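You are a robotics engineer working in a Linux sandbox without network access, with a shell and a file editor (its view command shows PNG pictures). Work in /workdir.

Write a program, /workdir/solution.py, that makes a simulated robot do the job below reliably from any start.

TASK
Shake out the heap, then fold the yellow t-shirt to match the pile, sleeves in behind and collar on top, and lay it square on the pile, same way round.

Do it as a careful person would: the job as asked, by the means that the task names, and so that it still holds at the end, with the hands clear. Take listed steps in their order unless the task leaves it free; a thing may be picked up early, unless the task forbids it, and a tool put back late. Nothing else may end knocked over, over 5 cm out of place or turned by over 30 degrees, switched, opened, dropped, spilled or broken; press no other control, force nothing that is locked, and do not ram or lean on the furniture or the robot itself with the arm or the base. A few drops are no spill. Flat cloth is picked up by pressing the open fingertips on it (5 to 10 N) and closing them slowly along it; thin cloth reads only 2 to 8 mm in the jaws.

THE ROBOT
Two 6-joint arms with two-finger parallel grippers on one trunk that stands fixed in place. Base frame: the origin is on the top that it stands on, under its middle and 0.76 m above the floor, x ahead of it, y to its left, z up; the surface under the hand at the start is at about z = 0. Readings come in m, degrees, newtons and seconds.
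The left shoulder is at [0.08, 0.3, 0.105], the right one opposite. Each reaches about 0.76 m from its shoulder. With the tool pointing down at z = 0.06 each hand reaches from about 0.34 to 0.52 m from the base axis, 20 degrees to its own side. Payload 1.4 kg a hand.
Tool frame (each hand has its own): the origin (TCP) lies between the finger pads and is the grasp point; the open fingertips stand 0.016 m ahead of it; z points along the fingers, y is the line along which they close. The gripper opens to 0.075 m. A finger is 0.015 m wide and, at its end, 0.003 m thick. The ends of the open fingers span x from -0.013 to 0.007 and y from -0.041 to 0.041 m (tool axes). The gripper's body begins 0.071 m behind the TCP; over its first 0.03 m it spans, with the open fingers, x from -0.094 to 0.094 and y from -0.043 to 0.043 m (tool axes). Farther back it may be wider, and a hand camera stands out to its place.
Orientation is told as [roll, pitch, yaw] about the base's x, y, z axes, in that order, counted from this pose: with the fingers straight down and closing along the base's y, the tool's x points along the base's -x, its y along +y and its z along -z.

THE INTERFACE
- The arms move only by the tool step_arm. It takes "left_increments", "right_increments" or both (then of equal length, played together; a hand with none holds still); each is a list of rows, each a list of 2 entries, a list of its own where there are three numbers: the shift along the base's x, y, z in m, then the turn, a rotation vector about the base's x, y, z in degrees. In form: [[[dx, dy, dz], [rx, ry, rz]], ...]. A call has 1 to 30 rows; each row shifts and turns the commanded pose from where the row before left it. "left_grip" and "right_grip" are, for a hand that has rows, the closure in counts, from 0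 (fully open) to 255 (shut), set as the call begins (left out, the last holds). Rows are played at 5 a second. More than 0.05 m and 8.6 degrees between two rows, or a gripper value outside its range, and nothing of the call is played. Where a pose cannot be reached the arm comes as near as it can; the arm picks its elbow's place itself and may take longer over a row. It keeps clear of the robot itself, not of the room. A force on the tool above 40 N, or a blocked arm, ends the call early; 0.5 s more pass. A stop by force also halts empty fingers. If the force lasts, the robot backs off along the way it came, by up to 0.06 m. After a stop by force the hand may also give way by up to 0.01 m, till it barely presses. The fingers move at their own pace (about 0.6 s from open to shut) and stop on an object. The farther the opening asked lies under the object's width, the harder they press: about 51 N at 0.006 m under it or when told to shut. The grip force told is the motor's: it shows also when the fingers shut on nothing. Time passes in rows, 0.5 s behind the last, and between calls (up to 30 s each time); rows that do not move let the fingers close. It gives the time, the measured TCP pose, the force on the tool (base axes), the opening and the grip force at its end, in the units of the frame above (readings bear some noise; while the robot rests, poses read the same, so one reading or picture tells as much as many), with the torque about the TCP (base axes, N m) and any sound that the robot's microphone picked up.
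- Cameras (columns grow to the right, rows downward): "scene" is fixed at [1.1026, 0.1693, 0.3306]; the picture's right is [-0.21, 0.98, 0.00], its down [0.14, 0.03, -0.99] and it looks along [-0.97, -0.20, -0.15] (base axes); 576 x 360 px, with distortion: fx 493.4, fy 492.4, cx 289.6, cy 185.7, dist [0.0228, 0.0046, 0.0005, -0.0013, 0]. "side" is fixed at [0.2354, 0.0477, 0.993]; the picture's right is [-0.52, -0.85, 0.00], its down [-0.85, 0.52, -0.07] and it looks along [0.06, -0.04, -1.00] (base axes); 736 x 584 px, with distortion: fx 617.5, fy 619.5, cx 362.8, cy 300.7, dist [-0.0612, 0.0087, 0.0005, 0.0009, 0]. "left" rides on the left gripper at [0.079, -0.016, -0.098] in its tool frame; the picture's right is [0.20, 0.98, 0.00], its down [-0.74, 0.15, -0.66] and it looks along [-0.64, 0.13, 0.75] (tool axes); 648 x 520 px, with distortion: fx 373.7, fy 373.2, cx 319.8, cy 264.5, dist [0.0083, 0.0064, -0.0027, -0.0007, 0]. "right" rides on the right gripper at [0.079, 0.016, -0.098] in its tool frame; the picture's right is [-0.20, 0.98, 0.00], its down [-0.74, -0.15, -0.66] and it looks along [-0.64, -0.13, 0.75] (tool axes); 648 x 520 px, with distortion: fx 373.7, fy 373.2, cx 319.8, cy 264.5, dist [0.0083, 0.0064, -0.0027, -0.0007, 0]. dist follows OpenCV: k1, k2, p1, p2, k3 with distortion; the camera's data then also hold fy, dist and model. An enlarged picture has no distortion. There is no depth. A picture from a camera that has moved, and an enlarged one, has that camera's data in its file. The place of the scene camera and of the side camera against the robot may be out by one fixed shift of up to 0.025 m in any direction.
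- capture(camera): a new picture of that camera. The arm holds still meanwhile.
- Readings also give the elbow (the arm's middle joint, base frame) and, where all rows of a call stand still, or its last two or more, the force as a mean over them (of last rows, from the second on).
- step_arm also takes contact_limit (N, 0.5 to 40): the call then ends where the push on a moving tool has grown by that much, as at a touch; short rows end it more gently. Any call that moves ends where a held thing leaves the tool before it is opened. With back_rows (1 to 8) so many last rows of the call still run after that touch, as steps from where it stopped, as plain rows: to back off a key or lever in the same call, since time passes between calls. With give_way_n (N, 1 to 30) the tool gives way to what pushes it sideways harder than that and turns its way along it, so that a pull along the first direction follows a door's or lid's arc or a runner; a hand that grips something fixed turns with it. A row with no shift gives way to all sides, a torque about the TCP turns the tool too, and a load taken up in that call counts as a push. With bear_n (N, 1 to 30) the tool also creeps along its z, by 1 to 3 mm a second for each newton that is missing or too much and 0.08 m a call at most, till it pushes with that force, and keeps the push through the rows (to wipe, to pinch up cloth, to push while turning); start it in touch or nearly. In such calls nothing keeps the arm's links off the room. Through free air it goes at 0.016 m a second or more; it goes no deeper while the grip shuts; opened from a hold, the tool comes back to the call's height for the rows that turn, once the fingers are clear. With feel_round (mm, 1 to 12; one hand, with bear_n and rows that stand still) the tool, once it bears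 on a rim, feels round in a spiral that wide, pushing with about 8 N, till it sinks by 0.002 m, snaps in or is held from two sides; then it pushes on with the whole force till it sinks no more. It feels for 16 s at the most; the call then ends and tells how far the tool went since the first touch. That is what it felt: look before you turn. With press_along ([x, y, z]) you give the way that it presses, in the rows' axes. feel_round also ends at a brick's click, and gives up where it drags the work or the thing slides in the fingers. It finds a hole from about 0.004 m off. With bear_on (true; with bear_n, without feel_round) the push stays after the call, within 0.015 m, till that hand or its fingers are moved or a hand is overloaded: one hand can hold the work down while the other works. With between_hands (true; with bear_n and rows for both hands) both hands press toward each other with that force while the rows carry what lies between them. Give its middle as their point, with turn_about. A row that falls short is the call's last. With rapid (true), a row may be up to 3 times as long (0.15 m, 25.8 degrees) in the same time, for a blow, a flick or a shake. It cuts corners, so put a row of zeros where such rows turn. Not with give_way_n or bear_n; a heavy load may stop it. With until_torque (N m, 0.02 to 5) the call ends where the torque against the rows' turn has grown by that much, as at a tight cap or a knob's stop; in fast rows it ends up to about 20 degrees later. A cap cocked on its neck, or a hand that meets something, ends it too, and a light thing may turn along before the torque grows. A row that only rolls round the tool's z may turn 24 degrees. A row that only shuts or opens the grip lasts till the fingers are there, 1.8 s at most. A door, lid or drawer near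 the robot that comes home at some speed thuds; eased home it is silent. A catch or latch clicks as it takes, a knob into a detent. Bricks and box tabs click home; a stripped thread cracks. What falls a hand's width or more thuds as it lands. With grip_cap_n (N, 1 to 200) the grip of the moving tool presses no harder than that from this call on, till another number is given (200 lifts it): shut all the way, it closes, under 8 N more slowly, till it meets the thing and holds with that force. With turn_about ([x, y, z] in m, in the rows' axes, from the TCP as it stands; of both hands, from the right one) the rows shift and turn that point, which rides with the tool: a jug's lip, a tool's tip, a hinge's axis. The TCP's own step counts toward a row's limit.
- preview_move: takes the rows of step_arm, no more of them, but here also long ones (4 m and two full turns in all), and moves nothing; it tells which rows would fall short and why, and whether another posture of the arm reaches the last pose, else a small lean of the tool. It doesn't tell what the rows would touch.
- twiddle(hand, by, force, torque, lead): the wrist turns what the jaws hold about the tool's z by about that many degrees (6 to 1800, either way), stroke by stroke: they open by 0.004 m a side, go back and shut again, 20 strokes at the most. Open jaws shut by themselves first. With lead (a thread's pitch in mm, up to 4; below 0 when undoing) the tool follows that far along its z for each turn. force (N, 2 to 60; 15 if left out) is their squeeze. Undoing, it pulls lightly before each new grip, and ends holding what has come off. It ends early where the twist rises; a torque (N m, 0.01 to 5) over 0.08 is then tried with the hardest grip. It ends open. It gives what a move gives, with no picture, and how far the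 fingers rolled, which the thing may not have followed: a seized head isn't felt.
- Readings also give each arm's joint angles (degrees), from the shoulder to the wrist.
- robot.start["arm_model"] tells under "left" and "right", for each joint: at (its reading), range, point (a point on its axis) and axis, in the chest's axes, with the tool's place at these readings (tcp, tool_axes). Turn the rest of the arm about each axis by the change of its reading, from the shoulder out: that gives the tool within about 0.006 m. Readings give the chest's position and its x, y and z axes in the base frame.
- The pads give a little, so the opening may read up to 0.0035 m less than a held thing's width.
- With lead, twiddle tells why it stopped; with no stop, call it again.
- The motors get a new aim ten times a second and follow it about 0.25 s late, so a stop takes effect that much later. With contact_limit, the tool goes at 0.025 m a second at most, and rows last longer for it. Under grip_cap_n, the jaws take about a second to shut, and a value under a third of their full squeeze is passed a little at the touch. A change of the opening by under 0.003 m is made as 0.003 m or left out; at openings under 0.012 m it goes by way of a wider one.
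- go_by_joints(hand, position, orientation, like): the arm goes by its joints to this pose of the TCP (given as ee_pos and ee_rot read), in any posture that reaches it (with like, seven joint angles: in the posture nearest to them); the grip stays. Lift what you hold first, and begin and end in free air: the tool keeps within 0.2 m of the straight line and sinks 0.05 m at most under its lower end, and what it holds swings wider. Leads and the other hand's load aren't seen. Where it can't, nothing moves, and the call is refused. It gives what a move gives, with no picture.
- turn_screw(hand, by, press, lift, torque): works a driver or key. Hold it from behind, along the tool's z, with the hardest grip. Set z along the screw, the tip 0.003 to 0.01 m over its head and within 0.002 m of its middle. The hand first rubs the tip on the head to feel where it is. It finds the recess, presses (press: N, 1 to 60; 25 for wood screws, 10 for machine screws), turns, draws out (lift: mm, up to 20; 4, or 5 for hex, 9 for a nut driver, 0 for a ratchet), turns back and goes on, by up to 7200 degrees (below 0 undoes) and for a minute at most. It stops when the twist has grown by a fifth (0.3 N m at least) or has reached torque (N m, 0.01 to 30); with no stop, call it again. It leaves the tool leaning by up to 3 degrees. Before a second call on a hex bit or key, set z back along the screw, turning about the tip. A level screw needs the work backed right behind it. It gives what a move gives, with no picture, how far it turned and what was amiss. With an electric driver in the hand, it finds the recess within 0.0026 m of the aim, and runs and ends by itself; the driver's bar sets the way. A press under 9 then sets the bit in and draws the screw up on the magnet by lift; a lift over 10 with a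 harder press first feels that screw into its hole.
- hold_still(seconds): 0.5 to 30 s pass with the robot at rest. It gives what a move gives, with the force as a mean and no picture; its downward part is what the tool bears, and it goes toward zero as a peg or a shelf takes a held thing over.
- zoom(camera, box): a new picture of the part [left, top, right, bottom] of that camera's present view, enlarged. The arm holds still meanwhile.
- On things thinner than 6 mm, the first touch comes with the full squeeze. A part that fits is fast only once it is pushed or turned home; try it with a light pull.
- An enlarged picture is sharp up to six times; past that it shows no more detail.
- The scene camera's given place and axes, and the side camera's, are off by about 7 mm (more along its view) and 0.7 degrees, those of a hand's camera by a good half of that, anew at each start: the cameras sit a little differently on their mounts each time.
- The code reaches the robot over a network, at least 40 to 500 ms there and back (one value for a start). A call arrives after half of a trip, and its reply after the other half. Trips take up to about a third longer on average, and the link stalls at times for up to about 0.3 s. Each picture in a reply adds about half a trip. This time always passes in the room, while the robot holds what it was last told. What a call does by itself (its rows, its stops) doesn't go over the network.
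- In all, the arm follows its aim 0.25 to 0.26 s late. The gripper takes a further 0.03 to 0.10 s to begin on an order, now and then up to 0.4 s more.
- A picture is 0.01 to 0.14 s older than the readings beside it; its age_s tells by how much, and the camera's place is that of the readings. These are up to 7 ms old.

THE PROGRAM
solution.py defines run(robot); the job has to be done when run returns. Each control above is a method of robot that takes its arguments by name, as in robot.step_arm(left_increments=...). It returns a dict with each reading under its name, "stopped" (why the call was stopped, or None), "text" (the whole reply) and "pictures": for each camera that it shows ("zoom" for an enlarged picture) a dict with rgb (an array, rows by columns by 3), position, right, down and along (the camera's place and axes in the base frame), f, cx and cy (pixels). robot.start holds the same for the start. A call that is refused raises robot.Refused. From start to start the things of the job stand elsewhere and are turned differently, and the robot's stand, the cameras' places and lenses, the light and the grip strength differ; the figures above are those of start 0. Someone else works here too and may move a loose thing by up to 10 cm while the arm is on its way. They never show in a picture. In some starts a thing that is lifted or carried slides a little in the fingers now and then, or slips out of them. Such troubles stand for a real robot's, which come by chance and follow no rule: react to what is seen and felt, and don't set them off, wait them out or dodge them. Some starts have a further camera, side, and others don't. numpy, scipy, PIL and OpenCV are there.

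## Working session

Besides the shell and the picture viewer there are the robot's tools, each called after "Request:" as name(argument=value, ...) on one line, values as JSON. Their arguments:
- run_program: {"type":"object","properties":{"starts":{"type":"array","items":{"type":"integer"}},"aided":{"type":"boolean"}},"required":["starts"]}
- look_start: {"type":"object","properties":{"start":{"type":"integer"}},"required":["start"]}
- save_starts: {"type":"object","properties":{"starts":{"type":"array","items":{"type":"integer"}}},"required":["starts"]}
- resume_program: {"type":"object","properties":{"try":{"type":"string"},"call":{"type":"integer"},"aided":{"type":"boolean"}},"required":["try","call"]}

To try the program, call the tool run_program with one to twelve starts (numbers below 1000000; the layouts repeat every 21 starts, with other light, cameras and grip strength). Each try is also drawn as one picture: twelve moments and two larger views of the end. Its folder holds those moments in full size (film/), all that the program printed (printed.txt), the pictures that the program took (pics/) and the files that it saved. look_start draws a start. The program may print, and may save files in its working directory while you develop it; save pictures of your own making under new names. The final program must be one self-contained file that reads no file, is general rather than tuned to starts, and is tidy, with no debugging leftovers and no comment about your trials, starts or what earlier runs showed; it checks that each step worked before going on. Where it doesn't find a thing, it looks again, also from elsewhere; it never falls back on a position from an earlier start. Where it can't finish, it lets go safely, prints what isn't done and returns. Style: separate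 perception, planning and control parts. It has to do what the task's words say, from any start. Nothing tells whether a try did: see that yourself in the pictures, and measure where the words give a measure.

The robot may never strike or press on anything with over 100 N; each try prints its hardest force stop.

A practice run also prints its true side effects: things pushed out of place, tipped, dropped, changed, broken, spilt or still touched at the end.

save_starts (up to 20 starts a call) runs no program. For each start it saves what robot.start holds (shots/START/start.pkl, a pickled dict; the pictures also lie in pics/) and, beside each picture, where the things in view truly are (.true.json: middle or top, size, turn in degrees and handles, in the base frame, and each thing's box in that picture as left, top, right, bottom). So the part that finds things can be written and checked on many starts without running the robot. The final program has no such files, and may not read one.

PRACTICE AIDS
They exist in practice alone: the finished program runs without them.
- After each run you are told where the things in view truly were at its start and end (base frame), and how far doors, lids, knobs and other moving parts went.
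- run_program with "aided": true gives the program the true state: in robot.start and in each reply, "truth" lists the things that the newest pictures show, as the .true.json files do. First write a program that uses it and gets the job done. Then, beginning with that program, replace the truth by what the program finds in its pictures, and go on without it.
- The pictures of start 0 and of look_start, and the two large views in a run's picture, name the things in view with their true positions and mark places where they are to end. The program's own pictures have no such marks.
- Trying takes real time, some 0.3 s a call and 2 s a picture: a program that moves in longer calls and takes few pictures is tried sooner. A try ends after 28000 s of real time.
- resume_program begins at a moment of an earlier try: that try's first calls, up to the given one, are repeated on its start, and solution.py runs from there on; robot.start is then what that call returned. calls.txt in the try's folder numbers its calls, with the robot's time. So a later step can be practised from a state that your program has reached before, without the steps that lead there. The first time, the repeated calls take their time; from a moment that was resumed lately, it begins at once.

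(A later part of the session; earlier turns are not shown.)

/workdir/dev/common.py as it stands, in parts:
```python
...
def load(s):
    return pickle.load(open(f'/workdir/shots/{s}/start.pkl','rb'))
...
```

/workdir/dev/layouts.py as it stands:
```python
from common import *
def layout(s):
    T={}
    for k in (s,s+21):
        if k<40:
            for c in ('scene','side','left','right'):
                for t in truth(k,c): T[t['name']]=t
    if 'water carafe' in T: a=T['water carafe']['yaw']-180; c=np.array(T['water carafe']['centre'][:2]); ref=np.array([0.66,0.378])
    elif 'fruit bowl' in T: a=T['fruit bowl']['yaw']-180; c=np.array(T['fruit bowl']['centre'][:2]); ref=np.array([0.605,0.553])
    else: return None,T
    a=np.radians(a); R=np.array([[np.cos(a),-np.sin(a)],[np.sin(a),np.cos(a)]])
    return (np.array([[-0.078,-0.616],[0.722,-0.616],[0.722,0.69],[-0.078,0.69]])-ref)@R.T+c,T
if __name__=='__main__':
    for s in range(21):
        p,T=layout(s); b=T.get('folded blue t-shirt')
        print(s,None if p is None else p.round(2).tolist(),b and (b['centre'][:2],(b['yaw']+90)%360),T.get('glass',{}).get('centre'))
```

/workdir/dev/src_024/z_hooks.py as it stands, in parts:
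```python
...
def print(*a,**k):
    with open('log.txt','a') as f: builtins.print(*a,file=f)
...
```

```bash
cd /workdir/dev; sed -n 300,600p src/b_perception.py; cat dry.py; cat story.py | head -40
```

```text
    border, shade = smooth_border(scene), shade_of(scene.light, scene.shirt)
    inward = inward_along(scene, border)
    middle = (np.roll(border, 6, 0) + np.roll(border, -6, 0)) / 2
    pointed = np.clip(((middle - border) * inward).sum(1) / 0.005, 0, 1)
    seams = np.array([sample(shade, border + d * inward) for d in np.arange(0.009, 0.0165, 0.0015)])
    best = (-math.inf, None)
    for length in range(44, 64, 2):
        index = (np.arange(len(border))[:, None] + np.arange(length + 1)) % len(border)
        arcs = border[index] - border[index[:, :1]]
        width = norm(arcs[:, -1])[:, None] + 1e-9
        along = arcs[:, -1] / width
        across = along[:, ::-1] * (1, -1)
        across *= np.sign((across * inward[index[:, length // 2]]).sum(1))[:, None]
        bow = 1 - (2 * np.einsum("npi,ni->np", arcs, along) / width - 1) ** 2
        offset = np.einsum("npi,ni->np", arcs, across)
        hollow = (offset * bow).sum(1) / ((bow * bow).sum(1) + 1e-9)
        rough = (offset - hollow[:, None] * bow).std(1)
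        seam = np.percentile(seams[:, index[:, 7:-7]], 35, axis=2).max(0)
        merit = (np.clip(seam / 0.03, -1, 1.3) + np.minimum(hollow / 0.01, 1) - np.maximum(hollow - 0.022, 0) / 0.01
                 + 0.6 * (pointed[index[:, 0]] + pointed[index[:, -1]]) - rough / 0.003)
        if expected is not None:
            merit += np.clip(2 - norm(border[index[:, length // 2]] - expected) / 0.04, 0, 1)
        i = merit.argmax()
        if merit[i] > best[0]:
            best = (merit[i], Frame(border[index[i, [0, -1]]].mean(0), angle_of(across[i])))
    merit, frame = best
    return Collar(frame, merit, neckline_strength(shade, frame))


# A straight stretch of the border. merit: how like the hem it is; ends: left and right, looking into the cloth.
Edge = namedtuple("Edge", "merit ends")


def find_edges(scene, collar):
    """The border's straight stretches of about the hem's length, the one most like the hem first."""
    border, shade = smooth_border(scene), shade_of(scene.light, scene.shirt)
    inward = inward_along(scene, border)
    polygon = cv2.approxPolyDP(border.astype(np.float32), 0.006, True)[:, 0]
    edges = []
    for first, last in itertools.permutations([norm(border - p).argmin() for p in polygon], 2):
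        index = (first + np.arange((last - first) % len(border) + 1)) % len(border)
        ends = border[[first, last]]
        length, chord = norm(ends[1] - ends[0]), Frame(ends[0], angle_of(ends[1] - ends[0]))
        crooked = np.abs(chord.local(border[index])[:, 1]).max()
        if not 0.2 < length < 0.36 or crooked > 0.03 or len(index) * CELL > 1.2 * length:
            continue
        sense = 1 if inward[index].sum(0) @ chord.axes[1] > 0 else -1
        into = sense * chord.axes[1]
        beyond = border[[first - 18, (last + 18) % len(border)]] - ends
        turns = np.degrees(np.arctan2(beyond @ into, (beyond @ chord.axes[0]) * (-1, 1)))
        stitch = max(np.median(sample(shade, border[index[5:-5]] + d * into)) for d in np.arange(0.009, 0.014, 0.0015))
        merit = (np.clip(turns / 80, -1, 1).sum() - abs(length - 0.29) / 0.2 - crooked / 0.04
                 + 0.5 * np.clip(stitch / 0.02, 0, 1))
        if collar.merit > COLLAR_SHOWS:
            merit += np.clip((collar.frame.local(ends.mean(0))[0] - 0.27) / 0.08, -2, 0.5)
        edges.append(Edge(merit, ends[::sense]))
    return sorted(edges, key=lambda edge: -edge.merit)


Folded = namedtuple("Folded", "frame seen misfit sure")


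def find_folded(mask, hidden, light, angles=range(0, 360, 30)):
    """A folded shirt's frame, the share of its outline that is seen, the misfit there, and
    whether its neckline bears the direction out."""
    depth, known = depth_in(mask) * CELL, (~grown(hidden, 3)).astype(np.float32)

    def frame_at(x):
        return Frame(Frame(x[:2] * 0.01, x[2] * 3).world(-FOLDED_MIDDLE), x[2] * 3)

    def gaps(x):
        outline = frame_at(x).world(FOLDED_OUTLINE)
        seen = sample(known, outline)
        return np.r_[np.arctan(sample(depth, outline) / 0.008) * seen, 0.6 * (1 - seen)]

    shade, fits = shade_of(light, mask), []
    for angle in angles:
        fit = optimize.least_squares(gaps, vec(*MAP_PLACES[mask].mean(0) * 100, angle / 3),
                                     jac=lambda x: slopes(gaps, x), max_nfev=15)
        fits.append((fit.cost, frame_at(fit.x)))
    fits = [(cost, frame, neckline_strength(shade, frame)) for cost, frame in sorted(fits, key=lambda f: f[0])[:6]]
    _, frame, neckline = min(fits, key=lambda fit: fit[0] - 500 * min(fit[2], 0.04))
    outline = frame.world(FOLDED_OUTLINE)
    seen = sample(known, outline) > 0.5
    misfit = np.abs(sample(depth, outline[seen])).mean() if seen.any() else math.inf
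    return Folded(frame, seen.mean(), misfit, neckline > 0.025)


def find_pile(scene):
    """The pile's top shirt, or None."""
    labels, light = scene.merged(PILE_TOP - 0.004)
    top = patch_near(closed(labels == PILE_BLUE, 2), vec(0.35, 0), 0.012)
    if top is None:
        return None
    return find_folded(ndimage.binary_fill_holes(top), (labels == UNSEEN) | (labels == SHIRT), light)


def shade_of(light, mask):
    """How much darker each cell of a garment is than the cloth around it."""
    inner = (~grown(~mask, 2)).astype(np.float32)
    log = np.log(light + 5)
    near, far = (cv2.GaussianBlur(log * inner, (0, 0), s) / (cv2.GaussianBlur(inner, (0, 0), s) + 1e-4)
                 for s in (0.8, 4))
    return (far - near) * inner


def neckline_strength(shade, frame):
    """How plainly the deep front neckline shows below the collar's tips at this frame."""
    a = np.radians(np.linspace(-62, 62, 30))
    depth, width, aside = (g[..., None] for g in np.meshgrid(
        np.arange(0.048, 0.076, 0.002), (0.056, 0.062, 0.068), np.arange(-0.008, 0.009, 0.004)))
    arcs = np.stack([depth * np.cos(a), width * np.sin(a) + aside], -1)
    return float(np.median(sample(shade, frame.world(arcs)), -1).max())


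def border_place(scene, start, toward, length):
    """The place that far along the silhouette's border from a start."""
    border = smooth_border(scene)
    i = norm(border - start).argmin()
    sense = 1 if (border[(i + 8) % len(border)] - border[i - 8]) @ toward > 0 else -1
    return border[(i + sense * round(length / CELL)) % len(border)]


def inward_at(scene, place):
    """The direction in which one gets deepest into the silhouette from a place."""
    ways = np.array([unit(angle) for angle in range(0, 360, 15)])
    return ways[sample(scene.depth, place + 0.015 * ways).argmax()]


def filling(outline, step=0.01):
    """Points that fill an outline evenly."""
    outline = np.asarray(outline, np.float32)
    grid = np.stack(np.meshgrid(*(np.arange(lo + step / 2, hi, step)
                                  for lo, hi in zip(outline.min(0), outline.max(0)))), -1).reshape(-1, 2)
    return grid[[cv2.pointPolygonTest(outline, tuple(map(float, p)), False) > 0 for p in grid]]


def strip_half(u):
    """Half the width that the shirt is to have once its sides are folded in."""
    return np.interp(u, (0, SHIRT_LENGTH), STRIP_HALF)


def extent(points, frame, side, stations):
    """How far points reach to one side of a frame's middle line, at stations along it."""
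    u, t = frame.local(points).T
    return np.array([(side * t[np.abs(u - station) < 0.005]).max(initial=0) for station in stations])


def line_through(x, y):
    """The slope and the offset of the line that suits most of the points."""
    i, j = np.triu_indices(len(x), len(x) // 3)
    slope = np.median((y[j] - y[i]) / (x[j] - x[i]))
    return vec(slope, np.median(y - slope * x))


Laid = namedtuple("Laid", "frame length folded wide narrow whole")


def lying_length(scene, frame):
    u, t = frame.local(scene.points).T
    return min(u[np.abs(t - lane) < 0.012].max(initial=0) for lane in (-0.05, 0, 0.05))


def find_laid(scene, collar):
    """The shirt as it lies at full length: its frame and length; the sides that are folded in; for each
    side the most by which it is wider and narrower than its fold would be; and the share of the body
    that is there. None if it lies too short for that."""
    frame = Frame(collar.frame.origin, angle_of(scene.centre - collar.frame.origin))
    for _ in range(4):
        flank = np.arange(0.22, max(lying_length(scene, frame) - 0.045, 0.3), 0.005)
        slope = np.mean([side * line_through(flank, extent(scene.points, frame, side, flank))[0] for side in (1, -1)])
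        frame = Frame(frame.origin, frame.angle + math.degrees(np.clip(slope, -0.2, 0.2)))
    if lying_length(scene, frame) < 0.36:
        return None
    folded = [side for side in (1, -1) if np.median(extent(scene.points, frame, side, flank)) < 0.122]
    for _ in range(2):
        stations = np.arange(0.04, max(lying_length(scene, frame), 0.36) - 0.045, 0.01)
        edges = {side: extent(scene.points, frame, side, stations) for side in (1, -1)}
        if folded:
            slope, aside = np.mean([side * line_through(stations, edges[side] - strip_half(stations))
                                    for side in folded], 0)
            aside += (len(folded) == 1) * np.clip(frame.local(collar.frame.origin)[1] - aside, -0.005, 0.005)
        else:
            slope, aside = np.median(((edges[1] - edges[-1]) / 2 / stations)[stations > 0.25]), 0
        frame = Frame(frame.world((0, aside)), frame.angle + math.degrees(slope))
    length = lying_length(scene, frame)
    excess = {side: extent(scene.points, frame, side, stations) - strip_half(stations) for side in edges}
    u, t = BODY_FILLING.T
    body = BODY_FILLING[(u < length) & np.all([side * t < 0.07 for side in folded] + [u > 0], 0)]
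    return Laid(frame, length, folded, {side: over.max() for side, over in excess.items()},
                {side: -over.min() for side, over in excess.items()},
                np.mean(sample(scene.depth, frame.world(body)) > -0.004))


BODY_FILLING = filling(mirrored(TOP_EDGE[:4] + [(0.03, 0.1), (0.2, 0.145), (SHIRT_LENGTH, 0.135), (SHIRT_LENGTH, 0)]))
Package = namedtuple("Package", "frame length width misfit sure")


def find_package(scene, angle):
    """The folded shirt: its frame, set about its middle as that of the pile is, its size, how far its
    outline is from that of the pile's shirts, and whether its neckline shows."""
    folded = find_folded(scene.shirt, scene.labels == UNSEEN, scene.light, [angle])
    low, high = np.percentile(folded.frame.local(scene.border), (2, 98), axis=0)
    frame = Frame(folded.frame.world((low + high) / 2 - FOLDED_MIDDLE), folded.frame.angle)
    return Package(frame, *(high - low), folded.misfit, folded.sure)


def off_square(frame, pile):
    """The most by which an edge of a folded shirt with this frame lies off that of the pile."""
    corners = np.array([(u, t) for u in (0.02, FOLDED_LENGTH) for t in (-0.085, 0.085)])
    return np.abs(pile.local(frame.world(corners)) - corners).max()


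def pile_stands(scene, frame):
    """Whether what shows of the pile's top, and of the table round it, still suits this frame."""
    labels = scene.merged(PILE_TOP - 0.004)[0]
    top = np.zeros(MAP_SHAPE, np.uint8)
    cv2.fillPoly(top, [np.round(cell_of(frame.world(FOLDED_OUTLINE))[:, ::-1]).astype(np.int32)], 1)
    depth = depth_in(top > 0) * CELL
    amiss = (labels == PILE_BLUE) & (depth < -0.012) | (labels == TABLE) & (depth > 0.008)
    return opened(amiss, 1).sum() * CELL ** 2 < 0.0005


def offset_seen(scene, view, place, sag):
    """How far a close view shows the cloth near a place from where the scene has it, and the misfit left."""
    half, search, band = 60, 25, 0.008
    labels = view.laid(view.labels, scene.z + sag)
    near = np.clip(depth_in(closed(labels == SHIRT, 2)) * CELL, -band, band)
    spread = 0.03 + 0.5 * max(sample(scene.depth, place[None])[0], 0)
    weight = (~grown(labels == UNSEEN, 4) * np.where(np.abs(near) < band, 1, 0.1)
              * np.exp(-0.5 * (norm(MAP_PLACES - place) / spread) ** 2))
    row, column = np.round(cell_of(place)).astype(int)

    def window(grid, size):
        return cv2.getRectSubPix(grid.astype(np.float32), (2 * size + 1,) * 2, (float(column), float(row)))

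    weight = window(weight, half)
    cost = cv2.matchTemplate(window(np.clip(scene.depth, -band, band), half + search), window(near, half),
                             cv2.TM_SQDIFF, mask=np.sqrt(weight)) / (weight.sum() + 1e-6)
    offsets = (search - np.moveaxis(np.indices(cost.shape), 0, -1)) * CELL
    best = np.unravel_index((cost + 4e-6 * np.log1p((norm(offsets) / 0.012) ** 2)).argmin(), cost.shape)
    return offsets[best], math.sqrt(max(cost[best], 0))


class Room:
    """What is known of the table: where its top ends and where the pile and other things stand."""

    def __init__(self):
        self.labels = np.zeros(MAP_SHAPE, np.uint8)
        self.edge = self.pile = None

    def learn(self, scene):
        fresh = scene.labels != UNSEEN
        if scene.shirt is not None:
            fresh &= ~grown(scene.shirt, 4)
        self.labels[fresh] = scene.labels[fresh]
        beyond = opened(closed((self.labels == OTHER) | (self.labels == SHIRT), 2), 10)
        self.edge = -depth_in(beyond) * CELL
        self.pile = -depth_in(opened(closed(self.labels >= PILE_BLUE, 3), 5)) * CELL

    def pile_place(self):
        return MAP_PLACES[self.pile < 0].mean(0) if (self.pile < 0).any() else None

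    def free(self, places):
        """Whether the fingers can be set on the table at these places."""
        return (sample(self.edge, places) > 0.015) & (sample(self.pile, places) > PILE_BERTH)

    def cramped(self, places):
        """How badly the pile or the table's edge is in the way of fingers at these places."""
        return ((np.maximum(PILE_BERTH + 0.015 - sample(self.pile, places), 0) / 0.01) ** 2
                + (np.clip(0.03 - sample(self.edge, places), 0, 0.1) / 0.015) ** 2)

    def hazard(self, places):
        """How bad it is for cloth to lie at these places."""
        return (np.clip((0.015 - sample(self.edge, places)) / 0.03, 0, 4)
                + 1.5 * np.clip((0.015 - sample(self.pile, places)) / 0.03, 0, 2))
"""dry.py RUN:START:N : runs the dev build's _run on the stand-in, with the cloth taken from a map"""
import sys,os; import fake3; from fake3 import *
r,s,n=sys.argv[1].split(':'); d='/workdir/runs/fk_dry'; os.system(f'rm -rf {d}; mkdir -p {d}'); os.chdir(d); m=fake3.m=module(); f=F(int(s)%21)
im=rd(f'/workdir/runs/{r}_start{s}/map_{int(n):03d}.png'); c=m.cell_of(GRID).astype(np.float32); w=cv2.remap(im,c[...,1],c[...,0],cv2.INTER_LINEAR)
ye=m.closed(m.classify(w)==m.SHIRT,2)&(m.norm(GRID-(0.35,0))<0.33); f.cloth[:]=0; f.cloth[ye]=np.c_[w[ye],np.full(ye.sum(),255)]; f.G=m.Frame(eval(sys.argv[2])[:2],eval(sys.argv[2])[2]); f.acts=['x']
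m.run(f); print(f.acts,f.bad); os.system("grep -E 'MOVE|none|rough|suited|Error|Not done|File|find_pack' log.txt | cut -c1-250")
"""story.py RUN STARTS [W] [box] [from]: one row of maps per start, each labelled with the move that led to it"""
import sys,glob,re
from common import *
run=sys.argv[1]; starts=sys.argv[2].split(',') if sys.argv[2]!='all' else sorted([d.split('start')[1] for d in glob.glob(f'../runs/{run}_start*')],key=int)
W=int(sys.argv[3]) if len(sys.argv)>3 else 200; x0,x1,y0,y1=eval(sys.argv[4]) if len(sys.argv)>4 and sys.argv[4] else (0.08,0.68,-0.36,0.28)
sel=eval(sys.argv[5]) if len(sys.argv)>5 else slice(1,None); cols=1600//W; rows=[]
for s in starts:
    d=f'../runs/{run}_start{s}'; lab={}; last=''
    for l in open(d+'/log.txt'):
        m=re.match(r'\s+plan_(\w+) \((\[.*?\]),(None)?',l)
        if m and not m[3]: last=m[1][:5]+re.sub(r"[\[\]']",'',m[2])
        m=re.match(r'\s+MOVE (\S*)',l)
        if m: last=m[1]
        m=re.match(r'\s+LOOK (\d+)',l)
        if m: lab[int(m[1])]=last; last=''
    ims=[]
    for f in sorted(glob.glob(d+'/map_*.png'))[sel]:
        im=rd(f)[int((x0+0.1)/0.002):int((x1+0.1)/0.002),int((y0+0.7)/0.002):int((y1+0.7)/0.002)][::-1,::-1]; n=int(f[-7:-4])
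        im=cv2.resize(im,(W,int(W*im.shape[0]/im.shape[1])),interpolation=cv2.INTER_AREA if W<im.shape[1] else cv2.INTER_CUBIC); cv2.putText(im,f'{s}:{n} {lab.get(n,"")}',(2,12),0,0.45,(255,0,0),1); ims.append(im)
    if not ims: continue
    if len(sys.argv)>6: rows+=ims
    else: rows+=ims+[np.zeros_like(ims[0])]*(-len(ims)%cols)
out=sheet(rows,cols); save('m.png',out); print(out.shape)
```

```bash
cd /workdir; ls runs/028_start47 runs/028_start47/pics runs/028_start47/film | head -70; cut -c1-260 runs/028_start47/log.txt | head -70; cat dev/ex.py dev/crop.py
```

```text
runs/028_start47:
calls.txt
film
film.png
lab_003.npz
lab_017.npz
lab_032.npz
log.txt
map_003.png
map_017.png
map_032.png
pics
printed.txt
solution.py

runs/028_start47/film:
00_122s.png
01_129s.png
02_133s.png
03_133s.png
04_136s.png
05_146s.png
06_155s.png
07_156s.png
08_159s.png
09_159s.png
10_164s.png
11_164s.png

runs/028_start47/pics:
088_side.json
088_side.png
089_side.json
089_side.png
090_left.json
090_left.png
091_right.json
091_right.png
093_left.json
093_left.png
094_right.json
094_right.png
100_scene.json
100_scene.png
101_side.json
101_side.png
103_scene.json
103_scene.png
106_side.json
106_side.png
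109_left.json
109_left.png
110_right.json
110_right.png
117_scene.json
117_scene.png
118_side.json
118_side.png
120_scene.json
120_scene.png
123_side.json
123_side.png
124_scene.json
124_scene.png
variant {} /workdir/runs/028_start47
[1] pic side
[2] pic left
[3] pic right
    LOOK 3 views 1 area 0.0676 centre [0.369, 0.005] shift [0.002, 0.007] TRUTH c [0.391, 0.003, 0.012] top 0.044 open 0.46 neck [0.576, 0.006, 0.002] own [[0.18, 0.016, 0.007], [0.164, -0.037, 0.002], [0.467, -0.015, 0.001], [0.504, -0.024, 0.019]]
    find_collar [([0.586,0.006],179.6),3.2113,0.0454]
    find_laid [([0.586,0.003],179.5),0.4177,[1,-1],{1: 0.0027,-1: 0.001},{1: 0.0101,-1: 0.0062},1.0]
    rough [11.5095, 17.6533, 17.7191] [22.0, 22.0, 2.0, 0.0, 2.0, 13.0, 19.0]
    suited (['left','right'],1.0031)
    suited (['left','right'],1.5917)
    MOVE two {'l': [[0.36,0.06,0.0,79.16,-31.32,0.02],[0.32,0.06,0.02,75.22,-29.36,-22.6]],'r': [[0.36,-0.04,0.0,-80.33,-39.72,0.01],[0.32,-0.04,0.02,-73.71,-36.79,21.15]]}
[4] hover   t=126.2 w=15 |l7 [0.358,0.056,0.054] [-2,32,79] F[0,-1,1] g0.036 |r7 [0.359,-0.044,0.053] [0,40,-81] F[1,1,2] g0.036  
[5] pic left
    offset_seen [[0.0,0.0],0.0004]
[6] pic right
    offset_seen [[0.0,0.004],0.0006]
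[7] pinch   t=127.5 w=29 |l1 [0.359,0.057,0.013] [0,31,79] F[-5,0,0] g0.036 |r1 [0.359,-0.041,0.014] [0,40,-80] F[0,0,0] g0.036  
[8] pinch   t=128.9 w=57 |l4 [0.361,0.054,0.008] [-1,31,79] F[-1,2,5] g0.036 |r4 [0.361,-0.039,0.009] [1,40,-80] F[0,-1,2] g0.036  
[9] pinch   t=130.4 w=90 |l4 [0.362,0.05,0.008] [-2,34,78] F[0,1,6] g0.0036 |r4 [0.364,-0.037,0.009] [2,41,-79] F[0,-1,7] g0.0019  
[10] carry   t=133.0 w=137 |l10 [0.523,0.059,0.181] [-10,40,83] F[-8,0,-5] g0.0022 |r10 [0.521,-0.045,0.182] [7,45,-85] F[-10,0,-4] g0.0019  
[11] pic scene
[12] pic side
[13] carry   t=136.0 w=206 |l10 [0.322,0.057,0.023] [-22,30,76] F[2,0,-4] g0.0022 |r10 [0.323,-0.039,0.022] [16,34,-77] F[3,1,-1] g0.0019  
[14] pic scene
[15] release t=138.2 w=238 |l6 [0.321,0.058,0.13] [-22,29,75] F[-2,2,-2] g0.0262 |r6 [0.321,-0.039,0.131] [21,37,-73] F[1,2,-4] g0.0259  
[16] park    t=139.8 w=240 |l5 [0.356,0.295,0.34] [-8,55,131] F[-1,-5,-5] g0.0 |r5 [0.36,-0.3,0.337] [7,56,-131] F[-1,3,-4] g0.0  
[17] pic side
    LOOK 17 views 1 area 0.0380 centre [0.427, 0.004] shift [0.002, 0.008] TRUTH c [0.417, 0.0, 0.022] top 0.058 open 0.27 neck [0.532, -0.006, 0.002] own [[0.433, 0.036, 0.006], [0.397, -0.05, 0.001], [0.448, 0.0, 0.01], [0.477, -0.03, 0.02]]
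    find_pile [([0.397,0.34],-159.7),1.0,0.0014,True]
    find_package [([0.536,-0.005],176.1),0.2259,0.1907,0.0027,True]
    rough [2.1921, 15.3685, 22.6049] [9.0, 10.0, 0.0, 0.0, 0.0, 0.0, 0.0, 0.0, 0.0]
    suited (['left','right'],1.1943)
    suited (['left','right'],6.5049)
    MOVE two {'l': [[0.48,0.07,0.0,-10.41,31.95,-0.07],[0.32,0.38,0.07,21.62,14.92,-10.23]],'r': [[0.47,-0.07,0.0,-8.78,3.26,0.12],[0.36,0.26,0.07,10.66,36.65,33.6]]}
[18] hover   t=146.3 w=260 |l14 [0.481,0.066,0.057] [-1,-32,-11] F[6,-3,2] g0.034 |r14 [0.469,-0.063,0.058] [6,-7,-10] F[3,1,3] g0.034  
[19] pic left
    offset_seen [[0.0,-0.008],0.0051]
[20] pic right
    offset_seen [[-0.006,0.0],0.0024]
[21] pinch   t=147.5 w=279 |l1 [0.483,0.06,0.014] [0,-32,-11] F[0,0,2] g0.034 |r1 [0.463,-0.069,0.015] [0,-4,-8] F[-12,-6,-2] g0.034  
[22] pinch   t=149.0 w=313 |l4 [0.485,0.057,0.014] [0,-33,-10] F[-2,0,5] g0.034 |r4 [0.464,-0.069,0.006] [0,-3,-9] F[3,2,2] g0.034  
[23] pinch   t=150.4 w=342 |l4 [0.491,0.052,0.013] [-1,-35,-10] F[-1,2,4] g0.0055 |r4 [0.466,-0.066,0.005] [1,-4,-9] F[3,0,5] g0.0043  
[24] carry   t=155.0 w=425 |l20 [0.193,0.338,0.192] [-10,-29,22] F[2,1,2] g0.0037 |r20 [0.239,0.213,0.188] [22,-38,13] F[2,10,4] g0.0038  
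[25] carry   t=155.8 w=444 |l1 [0.203,0.333,0.208] [-12,-31,24] F[-1,0,-4] g0.0037 |r1 [0.243,0.213,0.207] [23,-39,12] F[-2,-5,-4] g0.0038  
[26] pic scene
[27] pic side
[28] carry   t=158.6 w=484 |l9 [0.317,0.376,0.079] [-10,-16,22] F[-4,-1,-2] g0.0037 |r9 [0.36,0.257,0.075] [34,-37,10] F[1,3,3] g0.0038  
[29] pic scene
[30] release t=160.8 w=505 |l6 [0.317,0.376,0.188] [-10,-14,22] F[-5,-1,-4] g0.0257 |r6 [0.364,0.257,0.187] [36,-39,9] F[1,1,0] g0.0258  
[31] park    t=163.2 w=507 |l9 [0.356,0.297,0.34] [-8,55,131] F[-1,-2,-3] g0.0 |r9 [0.355,-0.296,0.334] [8,56,-130] F[1,0,2] g0.0  
[32] pic side
    LOOK 32 views 1 area 0.0515 centre [0.279, 0.248] shift [0.001, 0.006] TRUTH c [0.277, 0.252, 0.051] top 0.095 open 0.36 neck [0.392, 0.33, 0.043] own [[0.338, 0.182, 0.004], [0.25, 0.049, 0.002], [0.282, 0.221, 0.06], [0.294, 0.315, 0.051]]
    find_package [([0.393,0.268],-161.8),0.2471,0.3295,0.0162,True]
    off_square 0.0656
[33] pic scene
END {'yellow t-shirt': {'name': 'yellow t-shirt', 'centre': [0.277, 0.252, 0.051], 'corners': [[0.252, 0.044, 0.01], [0.421, 0.285, 0.044], [0.331, 0.408, 0.048], [0.195, 0.138, 0.014]], 'top_z': 0.095, 'own_corners': [[0.338, 0.182, 0.004], [0.25, 0.049, 0.00
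"""ex.py RUN [box] : the scene pictures and the maps of a resumed try, and its log in short"""
import sys,glob,re
from common import *
d=glob.glob(f'../runs/{sys.argv[1]}_start*')[0]; x0,x1,y0,y1=eval(sys.argv[2]) if len(sys.argv)>2 and sys.argv[2] else (0.1,0.62,-0.1,0.42); W=400; ims=[]
pat=sys.argv[3] if len(sys.argv)>3 else 'MOVE|none|LOOK|find_package|find_laid|off_sq|carry|Error|Not done|STOP'
for l in open(d+'/log.txt'):
    if re.search(pat,l): print(l.rstrip()[:330])
for f in sorted(glob.glob(d+'/map_*.png'))[1:]:
    im=rd(f)[int((x0+0.1)/0.002):int((x1+0.1)/0.002),int((y0+0.7)/0.002):int((y1+0.7)/0.002)][::-1,::-1]
    im=cv2.resize(im,(W,W),interpolation=cv2.INTER_CUBIC); m=im.astype(np.float32); im=np.clip(m*215/np.percentile(m,99),0,255).astype(np.uint8).copy(); cv2.putText(im,f[-7:-4],(2,14),0,0.5,(255,0,0),1); ims.append(im)
fs=sorted(glob.glob(d+'/pics/*scene.png')); n=sum('pic scene' in l for l in open(d+'/log.txt'))
for f in fs[-n:]:
    im=rd(f); log=np.log(im.astype(np.float32)+6); ye=((log[...,1]-log[...,2]>0.58)&(log[...,0]-log[...,1]<0.4)&(log[...,0]>log[...,1])).astype(np.uint8)
    k,lab,st,ce=cv2.connectedComponentsWithStats(ye); c=ce[1+st[1:,4].argmax()] if k>1 else (288,180)
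    im=cv2.resize(cv2.getRectSubPix(im,(190,190),(float(c[0]),float(c[1]))),(W,W),interpolation=cv2.INTER_CUBIC); cv2.putText(im,f.split('/')[-1],(2,14),0,0.5,(255,0,0),1); ims.append(im)
save('m.png',sheet(ims,4))
"""crop.py RUN W box S:N,N ... : enlarged maps"""
import sys,glob
from common import *
run=sys.argv[1]; W=int(sys.argv[2]); x0,x1,y0,y1=eval(sys.argv[3]) if sys.argv[3] else (0.06,0.66,-0.34,0.26); ims=[]
for a in sys.argv[4:]:
    s,ns=a.split(':'); r=run
    if '/' in s: r,s=s.split('/')
    fs=sorted(glob.glob(f'../runs/{r}_start{s}/map_*.png'))
    for n in ns.split(','):
        f=fs[int(n)] if n[0]=='-' else f'../runs/{r}_start{s}/map_{int(n):03d}.png'
        im=rd(f)[int((x0+0.1)/0.002):int((x1+0.1)/0.002),int((y0+0.7)/0.002):int((y1+0.7)/0.002)][::-1,::-1]
        im=cv2.resize(im,(W,int(W*im.shape[0]/im.shape[1])),interpolation=cv2.INTER_CUBIC)
        m=im.astype(np.float32); im=np.clip(m*215/np.percentile(m,99),0,255).astype(np.uint8).copy()
        cv2.putText(im,f'{s}:{f[-7:-4]}',(2,14),0,0.5,(255,0,0),1); ims.append(im)
out=sheet(ims,1600//W); save('m.png',out); print(out.shape)
```

View /workdir/dev/out/m.png

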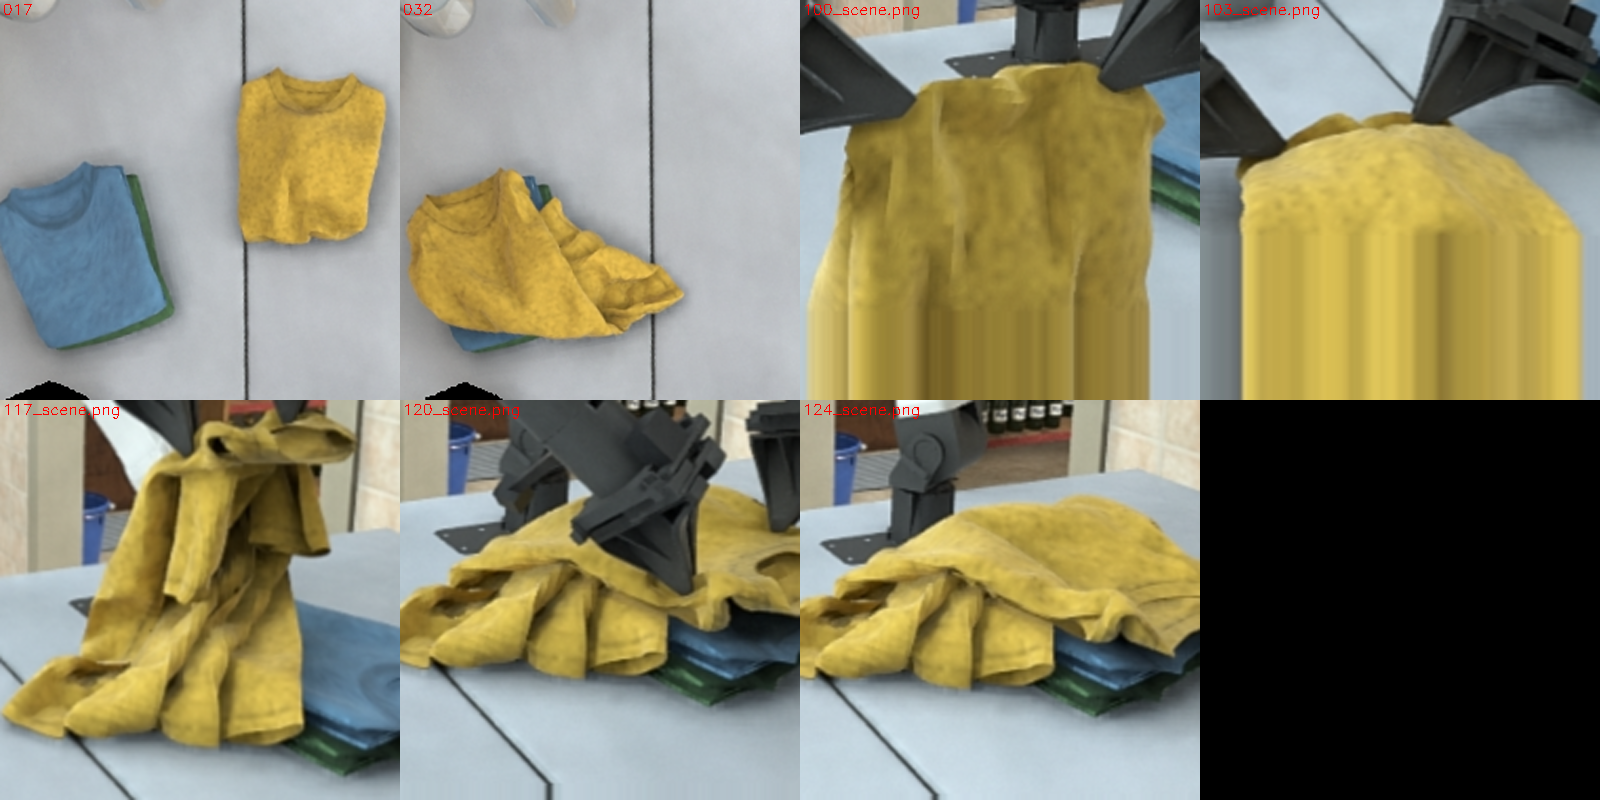

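```bash
cd /workdir/dev; cat common.py; cat fake3.py | head -90; ls ../shots/0 ../shots/0/pics; python3 - <<'E'
import json,numpy as np,glob
for s in range(21):
    T={}
    for f in glob.glob(f'/workdir/shots/{s}/pics/*.true.json'):
        j=json.load(open(f)); j=j if isinstance(j,list) else j.get('things',j)
        for t in j: T[t['name']]=t
    if s==0: print(json.dumps(T)[:2500])
E
```

```text
import pickle, json, numpy as np, cv2, os
def load(s):
    return pickle.load(open(f'/workdir/shots/{s}/start.pkl','rb'))
def truth(s,cam='side'):
    return json.load(open(f'/workdir/shots/{s}/pics/000_{cam}.true.json'))['things']
def save(name,rgb):
    cv2.imwrite('/workdir/dev/out/'+name,cv2.cvtColor(np.ascontiguousarray(rgb),cv2.COLOR_RGB2BGR))
def sheet(ims,cols,size=None,labels=None):
    if size is None: size=ims[0].shape[1::-1]
    rows=(len(ims)+cols-1)//cols
    out=np.zeros((rows*size[1],cols*size[0],3),np.uint8)
    for i,im in enumerate(ims):
        if im.ndim==2: im=np.dstack([im]*3)
        t=cv2.resize(im,size,interpolation=cv2.INTER_AREA)
        if labels is not None: cv2.putText(t,str(labels[i]),(4,16),0,0.55,(255,0,0),2)
        out[i//cols*size[1]:(i//cols+1)*size[1],i%cols*size[0]:(i%cols+1)*size[0]]=t
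    return out
def project(p,X):
    X=np.asarray(X,float); d=X-p['position']
    z=d@p['along']; x=(d@p['right'])/z; y=(d@p['down'])/z
    if p.get('dist') is not None:
        k1,k2,p1,p2,k3=p['dist']; r2=x*x+y*y
        s=1+k1*r2+k2*r2*r2+k3*r2**3
        x,y=x*s+2*p1*x*y+p2*(r2+2*x*x), y*s+p1*(r2+2*y*y)+2*p2*x*y
    return np.stack([p['f']*x+p['cx'],p.get('fy',p['f'])*y+p['cy']],-1)
def topview(p,z=0,xr=(-0.2,0.8),yr=(-0.75,0.75),res=0.003):
    xs=np.arange(xr[1],xr[0],-res); ys=np.arange(yr[1],yr[0],-res)
    Y,X=np.meshgrid(ys,xs)
    uv=project(p,np.stack([X,Y,np.full_like(X,z)],-1)).astype(np.float32)
    return cv2.remap(p['rgb'],uv[...,0],uv[...,1],cv2.INTER_LINEAR)
def rd(path):
    return cv2.cvtColor(cv2.imread(path),cv2.COLOR_BGR2RGB)
def pic(path):
    j=json.load(open(path[:-4]+'.json')); p={k:(np.array(v) if isinstance(v,list) else v) for k,v in j.items()}; p['rgb']=rd(path); return p
"""stand-in: kinematic arms (every row checked) and a drawn cloth.  fake3.py STARTS [noside] [K=V ...]"""
import sys,os,importlib.util,numpy as np,cv2
sys.path.insert(0,'/workdir/dev')
from common import *
from layouts import layout
A=np.array
def module():
    sp=importlib.util.spec_from_file_location('sol','/workdir/solution.py'); m=importlib.util.module_from_spec(sp); sp.loader.exec_module(m); return m
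m=module(); RES=0.0015; ORG=A([-0.3,-0.9]); SH=(900,1200)
def px(p): return np.round(((A(p)-ORG)/RES)[...,::-1]*16).astype(np.int32)
def fill(im,p,c): cv2.fillPoly(im,[px(p)],c,cv2.LINE_8,4)
def line(im,p,c,w=2): cv2.polylines(im,[px(p)],False,c,w,cv2.LINE_AA,4)
YEL=(185,140,35,255); DARK=(160,120,30,255); an=np.radians(np.linspace(-80,80,30))
FRONT=np.c_[0.06*np.cos(an),0.062*np.sin(an)]; SEAM=m.mirrored(m.TOP_EDGE[:3])+(0.012,0)
def move(im,F0,F1,flip=1):
    src=A([[0,0],[0.1,0],[0,0.1]]); M=cv2.getAffineTransform(np.float32(px(F0.world(src))/16),np.float32(px(F1.world(src*(flip,1)))/16))
    return cv2.warpAffine(im,M,SH[::-1],flags=cv2.INTER_NEAREST)
GRID=np.moveaxis(np.indices(SH),0,-1)*RES+ORG
class F:
    class Refused(Exception): pass
    def __init__(s,n,side=True):
        s.start=load(n); s.st=dict(s.start,text='',stopped=None); s.bad=[]; s.path=None; s.z=0.004; s.acts=[]
        if not side: s.start['pictures'].pop('side')
        tp,T=layout(n%21); tp=layout(0)[0]+0.02 if tp is None else tp; s.bg=np.zeros(SH+(4,),np.uint8); s.bg[:]=(150,125,95,255); fill(s.bg,tp,(160,162,168,255))
        b=T.get('folded blue t-shirt') or dict(centre=[0.75,0.02],yaw=169); s.pf=m.Frame(m.Frame(b['centre'][:2],b['yaw']-90).world((-0.1115,0)),b['yaw']-90)
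        s.pile=np.zeros_like(s.bg); fill(s.pile,s.pf.world(m.FOLDED_OUTLINE),(70,115,160,255)); line(s.pile,s.pf.world(FRONT),(58,98,138,255),5)
        p=load(n)['pictures']['side']; uv=project(p,np.dstack([GRID,np.full(SH,0.004)])).astype(np.float32)
        ye=(cv2.remap(m.classify(p['rgb']),uv[...,0],uv[...,1],cv2.INTER_NEAREST)==m.SHIRT)&(m.norm(GRID-T['yellow t-shirt']['centre'][:2])<0.17)
        s.cloth=np.zeros_like(s.bg); s.cloth[m.closed(ye,3)]=YEL
    def pose(s,h,st=None):
        st=st or s.st; R=m.Rotation.from_euler('xyz',st[h+'_ee_rot'],degrees=True).as_matrix()@m.DOWN; return A(st[h+'_ee_pos'])+R@m.TIP,R
    def preview_move(s,**k): return {'text':'every row is in reach'}
    def step_arm(s,**k):
        f=3 if k.get('rapid') else 1; was=getattr(s,'bore',False); s.bore='bear_n' in k; st=dict(s.st); lens=set(); notes=[]; hands=[h for h in m.HANDS if h+'_increments' in k]
        if s.path and any(k.get(h+'_grip',255)<250 for h in hands): s.act(s.path); s.path=None
        for h in hands:
            rows=k[h+'_increments']; assert 1<=len(rows)<=30; lens.add(len(rows))
            p=A(st[h+'_ee_pos']); R=s.pose(h)[1]; q0=m.joints_for(h,p+R@m.TIP,R)[0]
            if 'bear_n' in k and h+'_grip' not in k: p=p-A([0,0,0.001])
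            for i,(d,w) in enumerate(rows):
                assert np.linalg.norm(d)<=0.05*f and np.linalg.norm(w)<=8.6*f,(d,w)
                p=p+d; R=m.Rotation.from_rotvec(w,degrees=True).as_matrix()@R; tip=p+R@m.TIP; q,mg=m.joints_for(h,tip,R)
                crowd=m.strain(h,tip,R)-max(4-mg,0)
                if mg<-1.5 or np.abs(q-q0).max()>24*min(f,1.7) or crowd>(4 if tip[2]<0.16 else 14): notes.append('%s row %d %s margin %.0f jump %.0f crowd %.0f'%(h[0],i,tip.round(2),mg,np.abs(q-q0).max(),crowd))
                q0=q
                if s.path is not None and h in s.path: s.path[h].append(tip)
            st[h+'_ee_pos']=p.round(4).tolist(); st[h+'_ee_rot']=m.Rotation.from_matrix(R@m.DOWN.T).as_euler('xyz',degrees=True).round(2).tolist()
            if h+'_grip' in k: st[h+'_grip_width']=round(max(0.004*was,0.075*(1-k[h+'_grip']/255)),4)
        if was and any(k.get(h+'_grip')==255 for h in hands): s.path={h:[s.pose(h,st)[0]] for h in hands}
        assert len(lens)==1
        st['time_s']+=lens.pop()*0.2+0.8; st['text']=' '.join(notes[:1]+notes[1:][-1:]); s.st=st
        if notes: s.bad.append((len(s.acts),len(notes),notes[len(notes)//2]))
        return st
    def act(s,path):
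        P=np.mean([A(v) for v in path.values()],0); top=P[:,2].max(); a,b=P[0,:2],P[-1,:2]; back=m.angle_of(P[-6,:2]-b) if len(P)>6 else 0
        span=m.norm(path['left'][0]-path['right'][0]) if len(path)==2 else 0
        def package(G):
            s.G=G; s.cloth[:]=0; fill(s.cloth,G.world(m.FOLDED_OUTLINE),YEL); line(s.cloth,G.world(FRONT),DARK,5); line(s.cloth,G.world(SEAM),DARK)
        if top>0.42 and len(path)==1:
            s.acts.append('draw'); s.G=G=m.Frame(m.Frame(b,back).world((0.215,0.085)),back-90); s.cloth[:]=0
            fill(s.cloth,G.world(m.mirrored(m.TOP_EDGE+[(0.09,0.23),(0.16,0.2),(0.16,0)])),YEL); line(s.cloth,G.world(SEAM),DARK)
        elif top>0.42:
            hem=m.norm(a-s.G.origin)>0.3 and s.acts[-1]!='draw'; s.acts.append('hem' if hem else 'shake'); s.cloth[:]=0
            s.G=G=m.Frame(m.Frame(b,back).world((0.425,0)),back+180) if hem else m.Frame(m.Frame(b,back).world((-0.05,0)),back)
            O=m.SHIRT_OUTLINE.copy(); O[:,1]=O[:,1].clip(-0.19,0.19); O[:,0]=O[:,0].clip(0,0.435 if hem else 1)
            fill(s.cloth,G.world(O),YEL); line(s.cloth,G.world(SEAM),DARK); s.acts.append(str((G.origin.round(2).tolist(),round(m.wrap(G.angle)))))
            if hem: line(s.cloth,G.world(FRONT),(140,105,25,255),5)
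        elif span>0.25:
            s.acts.append('tuck'); t=s.G.local(a)[1]; s.cloth[s.G.local(GRID)[...,1]*np.sign(t)>abs(t)+0.006]=0
            G=m.Frame(s.G.origin+b-a,s.G.angle); s.cloth=move(s.cloth,s.G,G); s.G=G
        elif span:
            d0,d1=[path['left'][i]-path['right'][i] for i in (0,-1)]; turn=m.wrap(m.angle_of(d1)-m.angle_of(d0)); halved=s.z>0.01
            G=m.Frame((0,0),s.G.angle+turn); package(m.Frame(b-G.world(s.G.local(a)-(0 if halved else 0.012,0)),G.angle)); s.z=0.055 if P[-1,2]>0.045 else 0.013
            s.acts.append(('carry' if halved else 'halve')+str(((s.pf.local(s.G.world((0.1115,0)))-(0.1115,0)).round(3).tolist(),round(m.wrap(s.G.angle-s.pf.angle))) if s.z>0.04 else (s.G.origin.round(2).tolist(),round(m.wrap(s.G.angle)))))
        else:
            c=s.G.world((0.1115,0)); turn=m.trailed(a-c,P[None,:,:2])[0][0,-1]*1.05; G=m.Frame((0,0),s.G.angle+turn); package(m.Frame(b-G.world(s.G.local(a)),G.angle)); s.z=0.055
            s.acts.append('drag'+str((s.G.local(a*0+b).round(2).tolist(),round(turn),(s.pf.local(s.G.world((0.1115,0)))-(0.1115,0)).round(3).tolist(),round(m.wrap(s.G.angle-s.pf.angle)))))
    def capture(s,camera):
        if camera in m.HANDS:
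            sg=m.SIDE[camera]; R=s.pose(camera)[1]; ax=A([[0.20*sg,0.98,0],[-0.74,0.15*sg,-0.66],[-0.64,0.13*sg,0.75]]); U,_,V=np.linalg.svd(ax); ax=U@V@R.T
            p=dict(position=A(s.st[camera+'_ee_pos'])+R@[0.079,-0.016*sg,-0.098],right=ax[0],down=ax[1],along=ax[2],f=373.7,cx=320,cy=264); size=(648,520)
        else: p=dict(s.start['pictures'][camera],dist=None); p['fy']=p['f']; size=p['rgb'].shape[1::-1]
        X,Y=np.meshgrid(np.arange(size[0]),np.arange(size[1])); d=np.dstack([(X-p['cx'])/p['f'],(Y-p['cy'])/p['f'],np.ones(X.shape)])@A([p['right'],p['down'],p['along']])
        out=np.zeros(size[::-1]+(3,),np.uint8); out[:]=(150,125,95)
        for z,layer in sorted([(0,s.bg),(0.038,s.pile),(s.z,s.cloth)],key=lambda l:l[0]):
            W=A(p['position'])+d*((z-p['position'][2])/np.minimum(d[...,2:],-0.01)); uv=((W[...,:2]+((0.008,-0.005) if camera=='side' else 0)-ORG)/RES).astype(np.float32)
            im=cv2.remap(layer,uv[...,1],uv[...,0],cv2.INTER_NEAREST); out[im[...,3]>0]=im[im[...,3]>0][:,:3]
        p['rgb']=out; return dict(s.st,pictures={camera:p})
if __name__=='__main__':
    for n in eval('['+sys.argv[1]+']'):
../shots/0:
pics
start.pkl

../shots/0/pics:
000_left.json
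000_left.png
000_left.true.json
000_right.json
000_right.png
000_right.true.json
000_scene.json
000_scene.png
000_scene.true.json
000_side.json
000_side.png
000_side.true.json
{"yellow t-shirt": {"name": "yellow t-shirt", "centre": [0.313, 0.003, 0.033], "corners": [[0.195, 0.041, 0.005], [0.214, -0.033, 0.042], [0.369, -0.06, 0.003], [0.421, 0.039, 0.005]], "top_z": 0.116, "own_corners": [[0.352, 0.069, 0.002], [0.328, 0.021, 0.001], [0.21, 0.028, 0.001], [0.405, 0.008, 0.001]], "lies_open": 0.19, "neck": [0.245, -0.041, 0.003]}, "folded blue t-shirt": {"name": "folded blue t-shirt", "centre": [0.313, -0.337, 0.031], "size": [0.189, 0.229, 0.021], "yaw": 136.0, "tilt": 0, "foot_top_z": [0.021, 0.042]}, "folded green t-shirt": {"name": "folded green t-shirt", "centre": [0.307, -0.33, 0.01], "size": [0.189, 0.229, 0.021], "yaw": 133.0, "tilt": 0, "foot_top_z": [-0.002, 0.022]}, "orange": {"name": "orange", "centre": [0.349, -0.659, 0.038], "size": [0.074, 0.074, 0.07], "yaw": 48.0, "tilt": 17, "foot_top_z": [-0.009, 0.085]}, "glass": {"name": "glass", "centre": [0.074, -0.478, 0.045], "size": [0.068, 0.065, 0.09], "yaw": 34.0, "tilt": 0, "foot_top_z": [0.0, 0.09]}, "water carafe": {"name": "water carafe", "centre": [0.154, -0.593, 0.105], "size": [0.104, 0.101, 0.211], "yaw": 45.0, "tilt": 0, "foot_top_z": [0.0, 0.211]}, "fruit bowl": {"name": "fruit bowl", "centre": [0.317, -0.677, 0.036], "size": [0.23, 0.219, 0.072], "yaw": 45.0, "tilt": 0, "foot_top_z": [0.0, 0.072]}, "apple": {"name": "apple", "centre": [0.291, -0.704, 0.037], "size": [0.072, 0.07, 0.066], "yaw": 46.0, "tilt": 3, "foot_top_z": [0.002, 0.073]}}
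```

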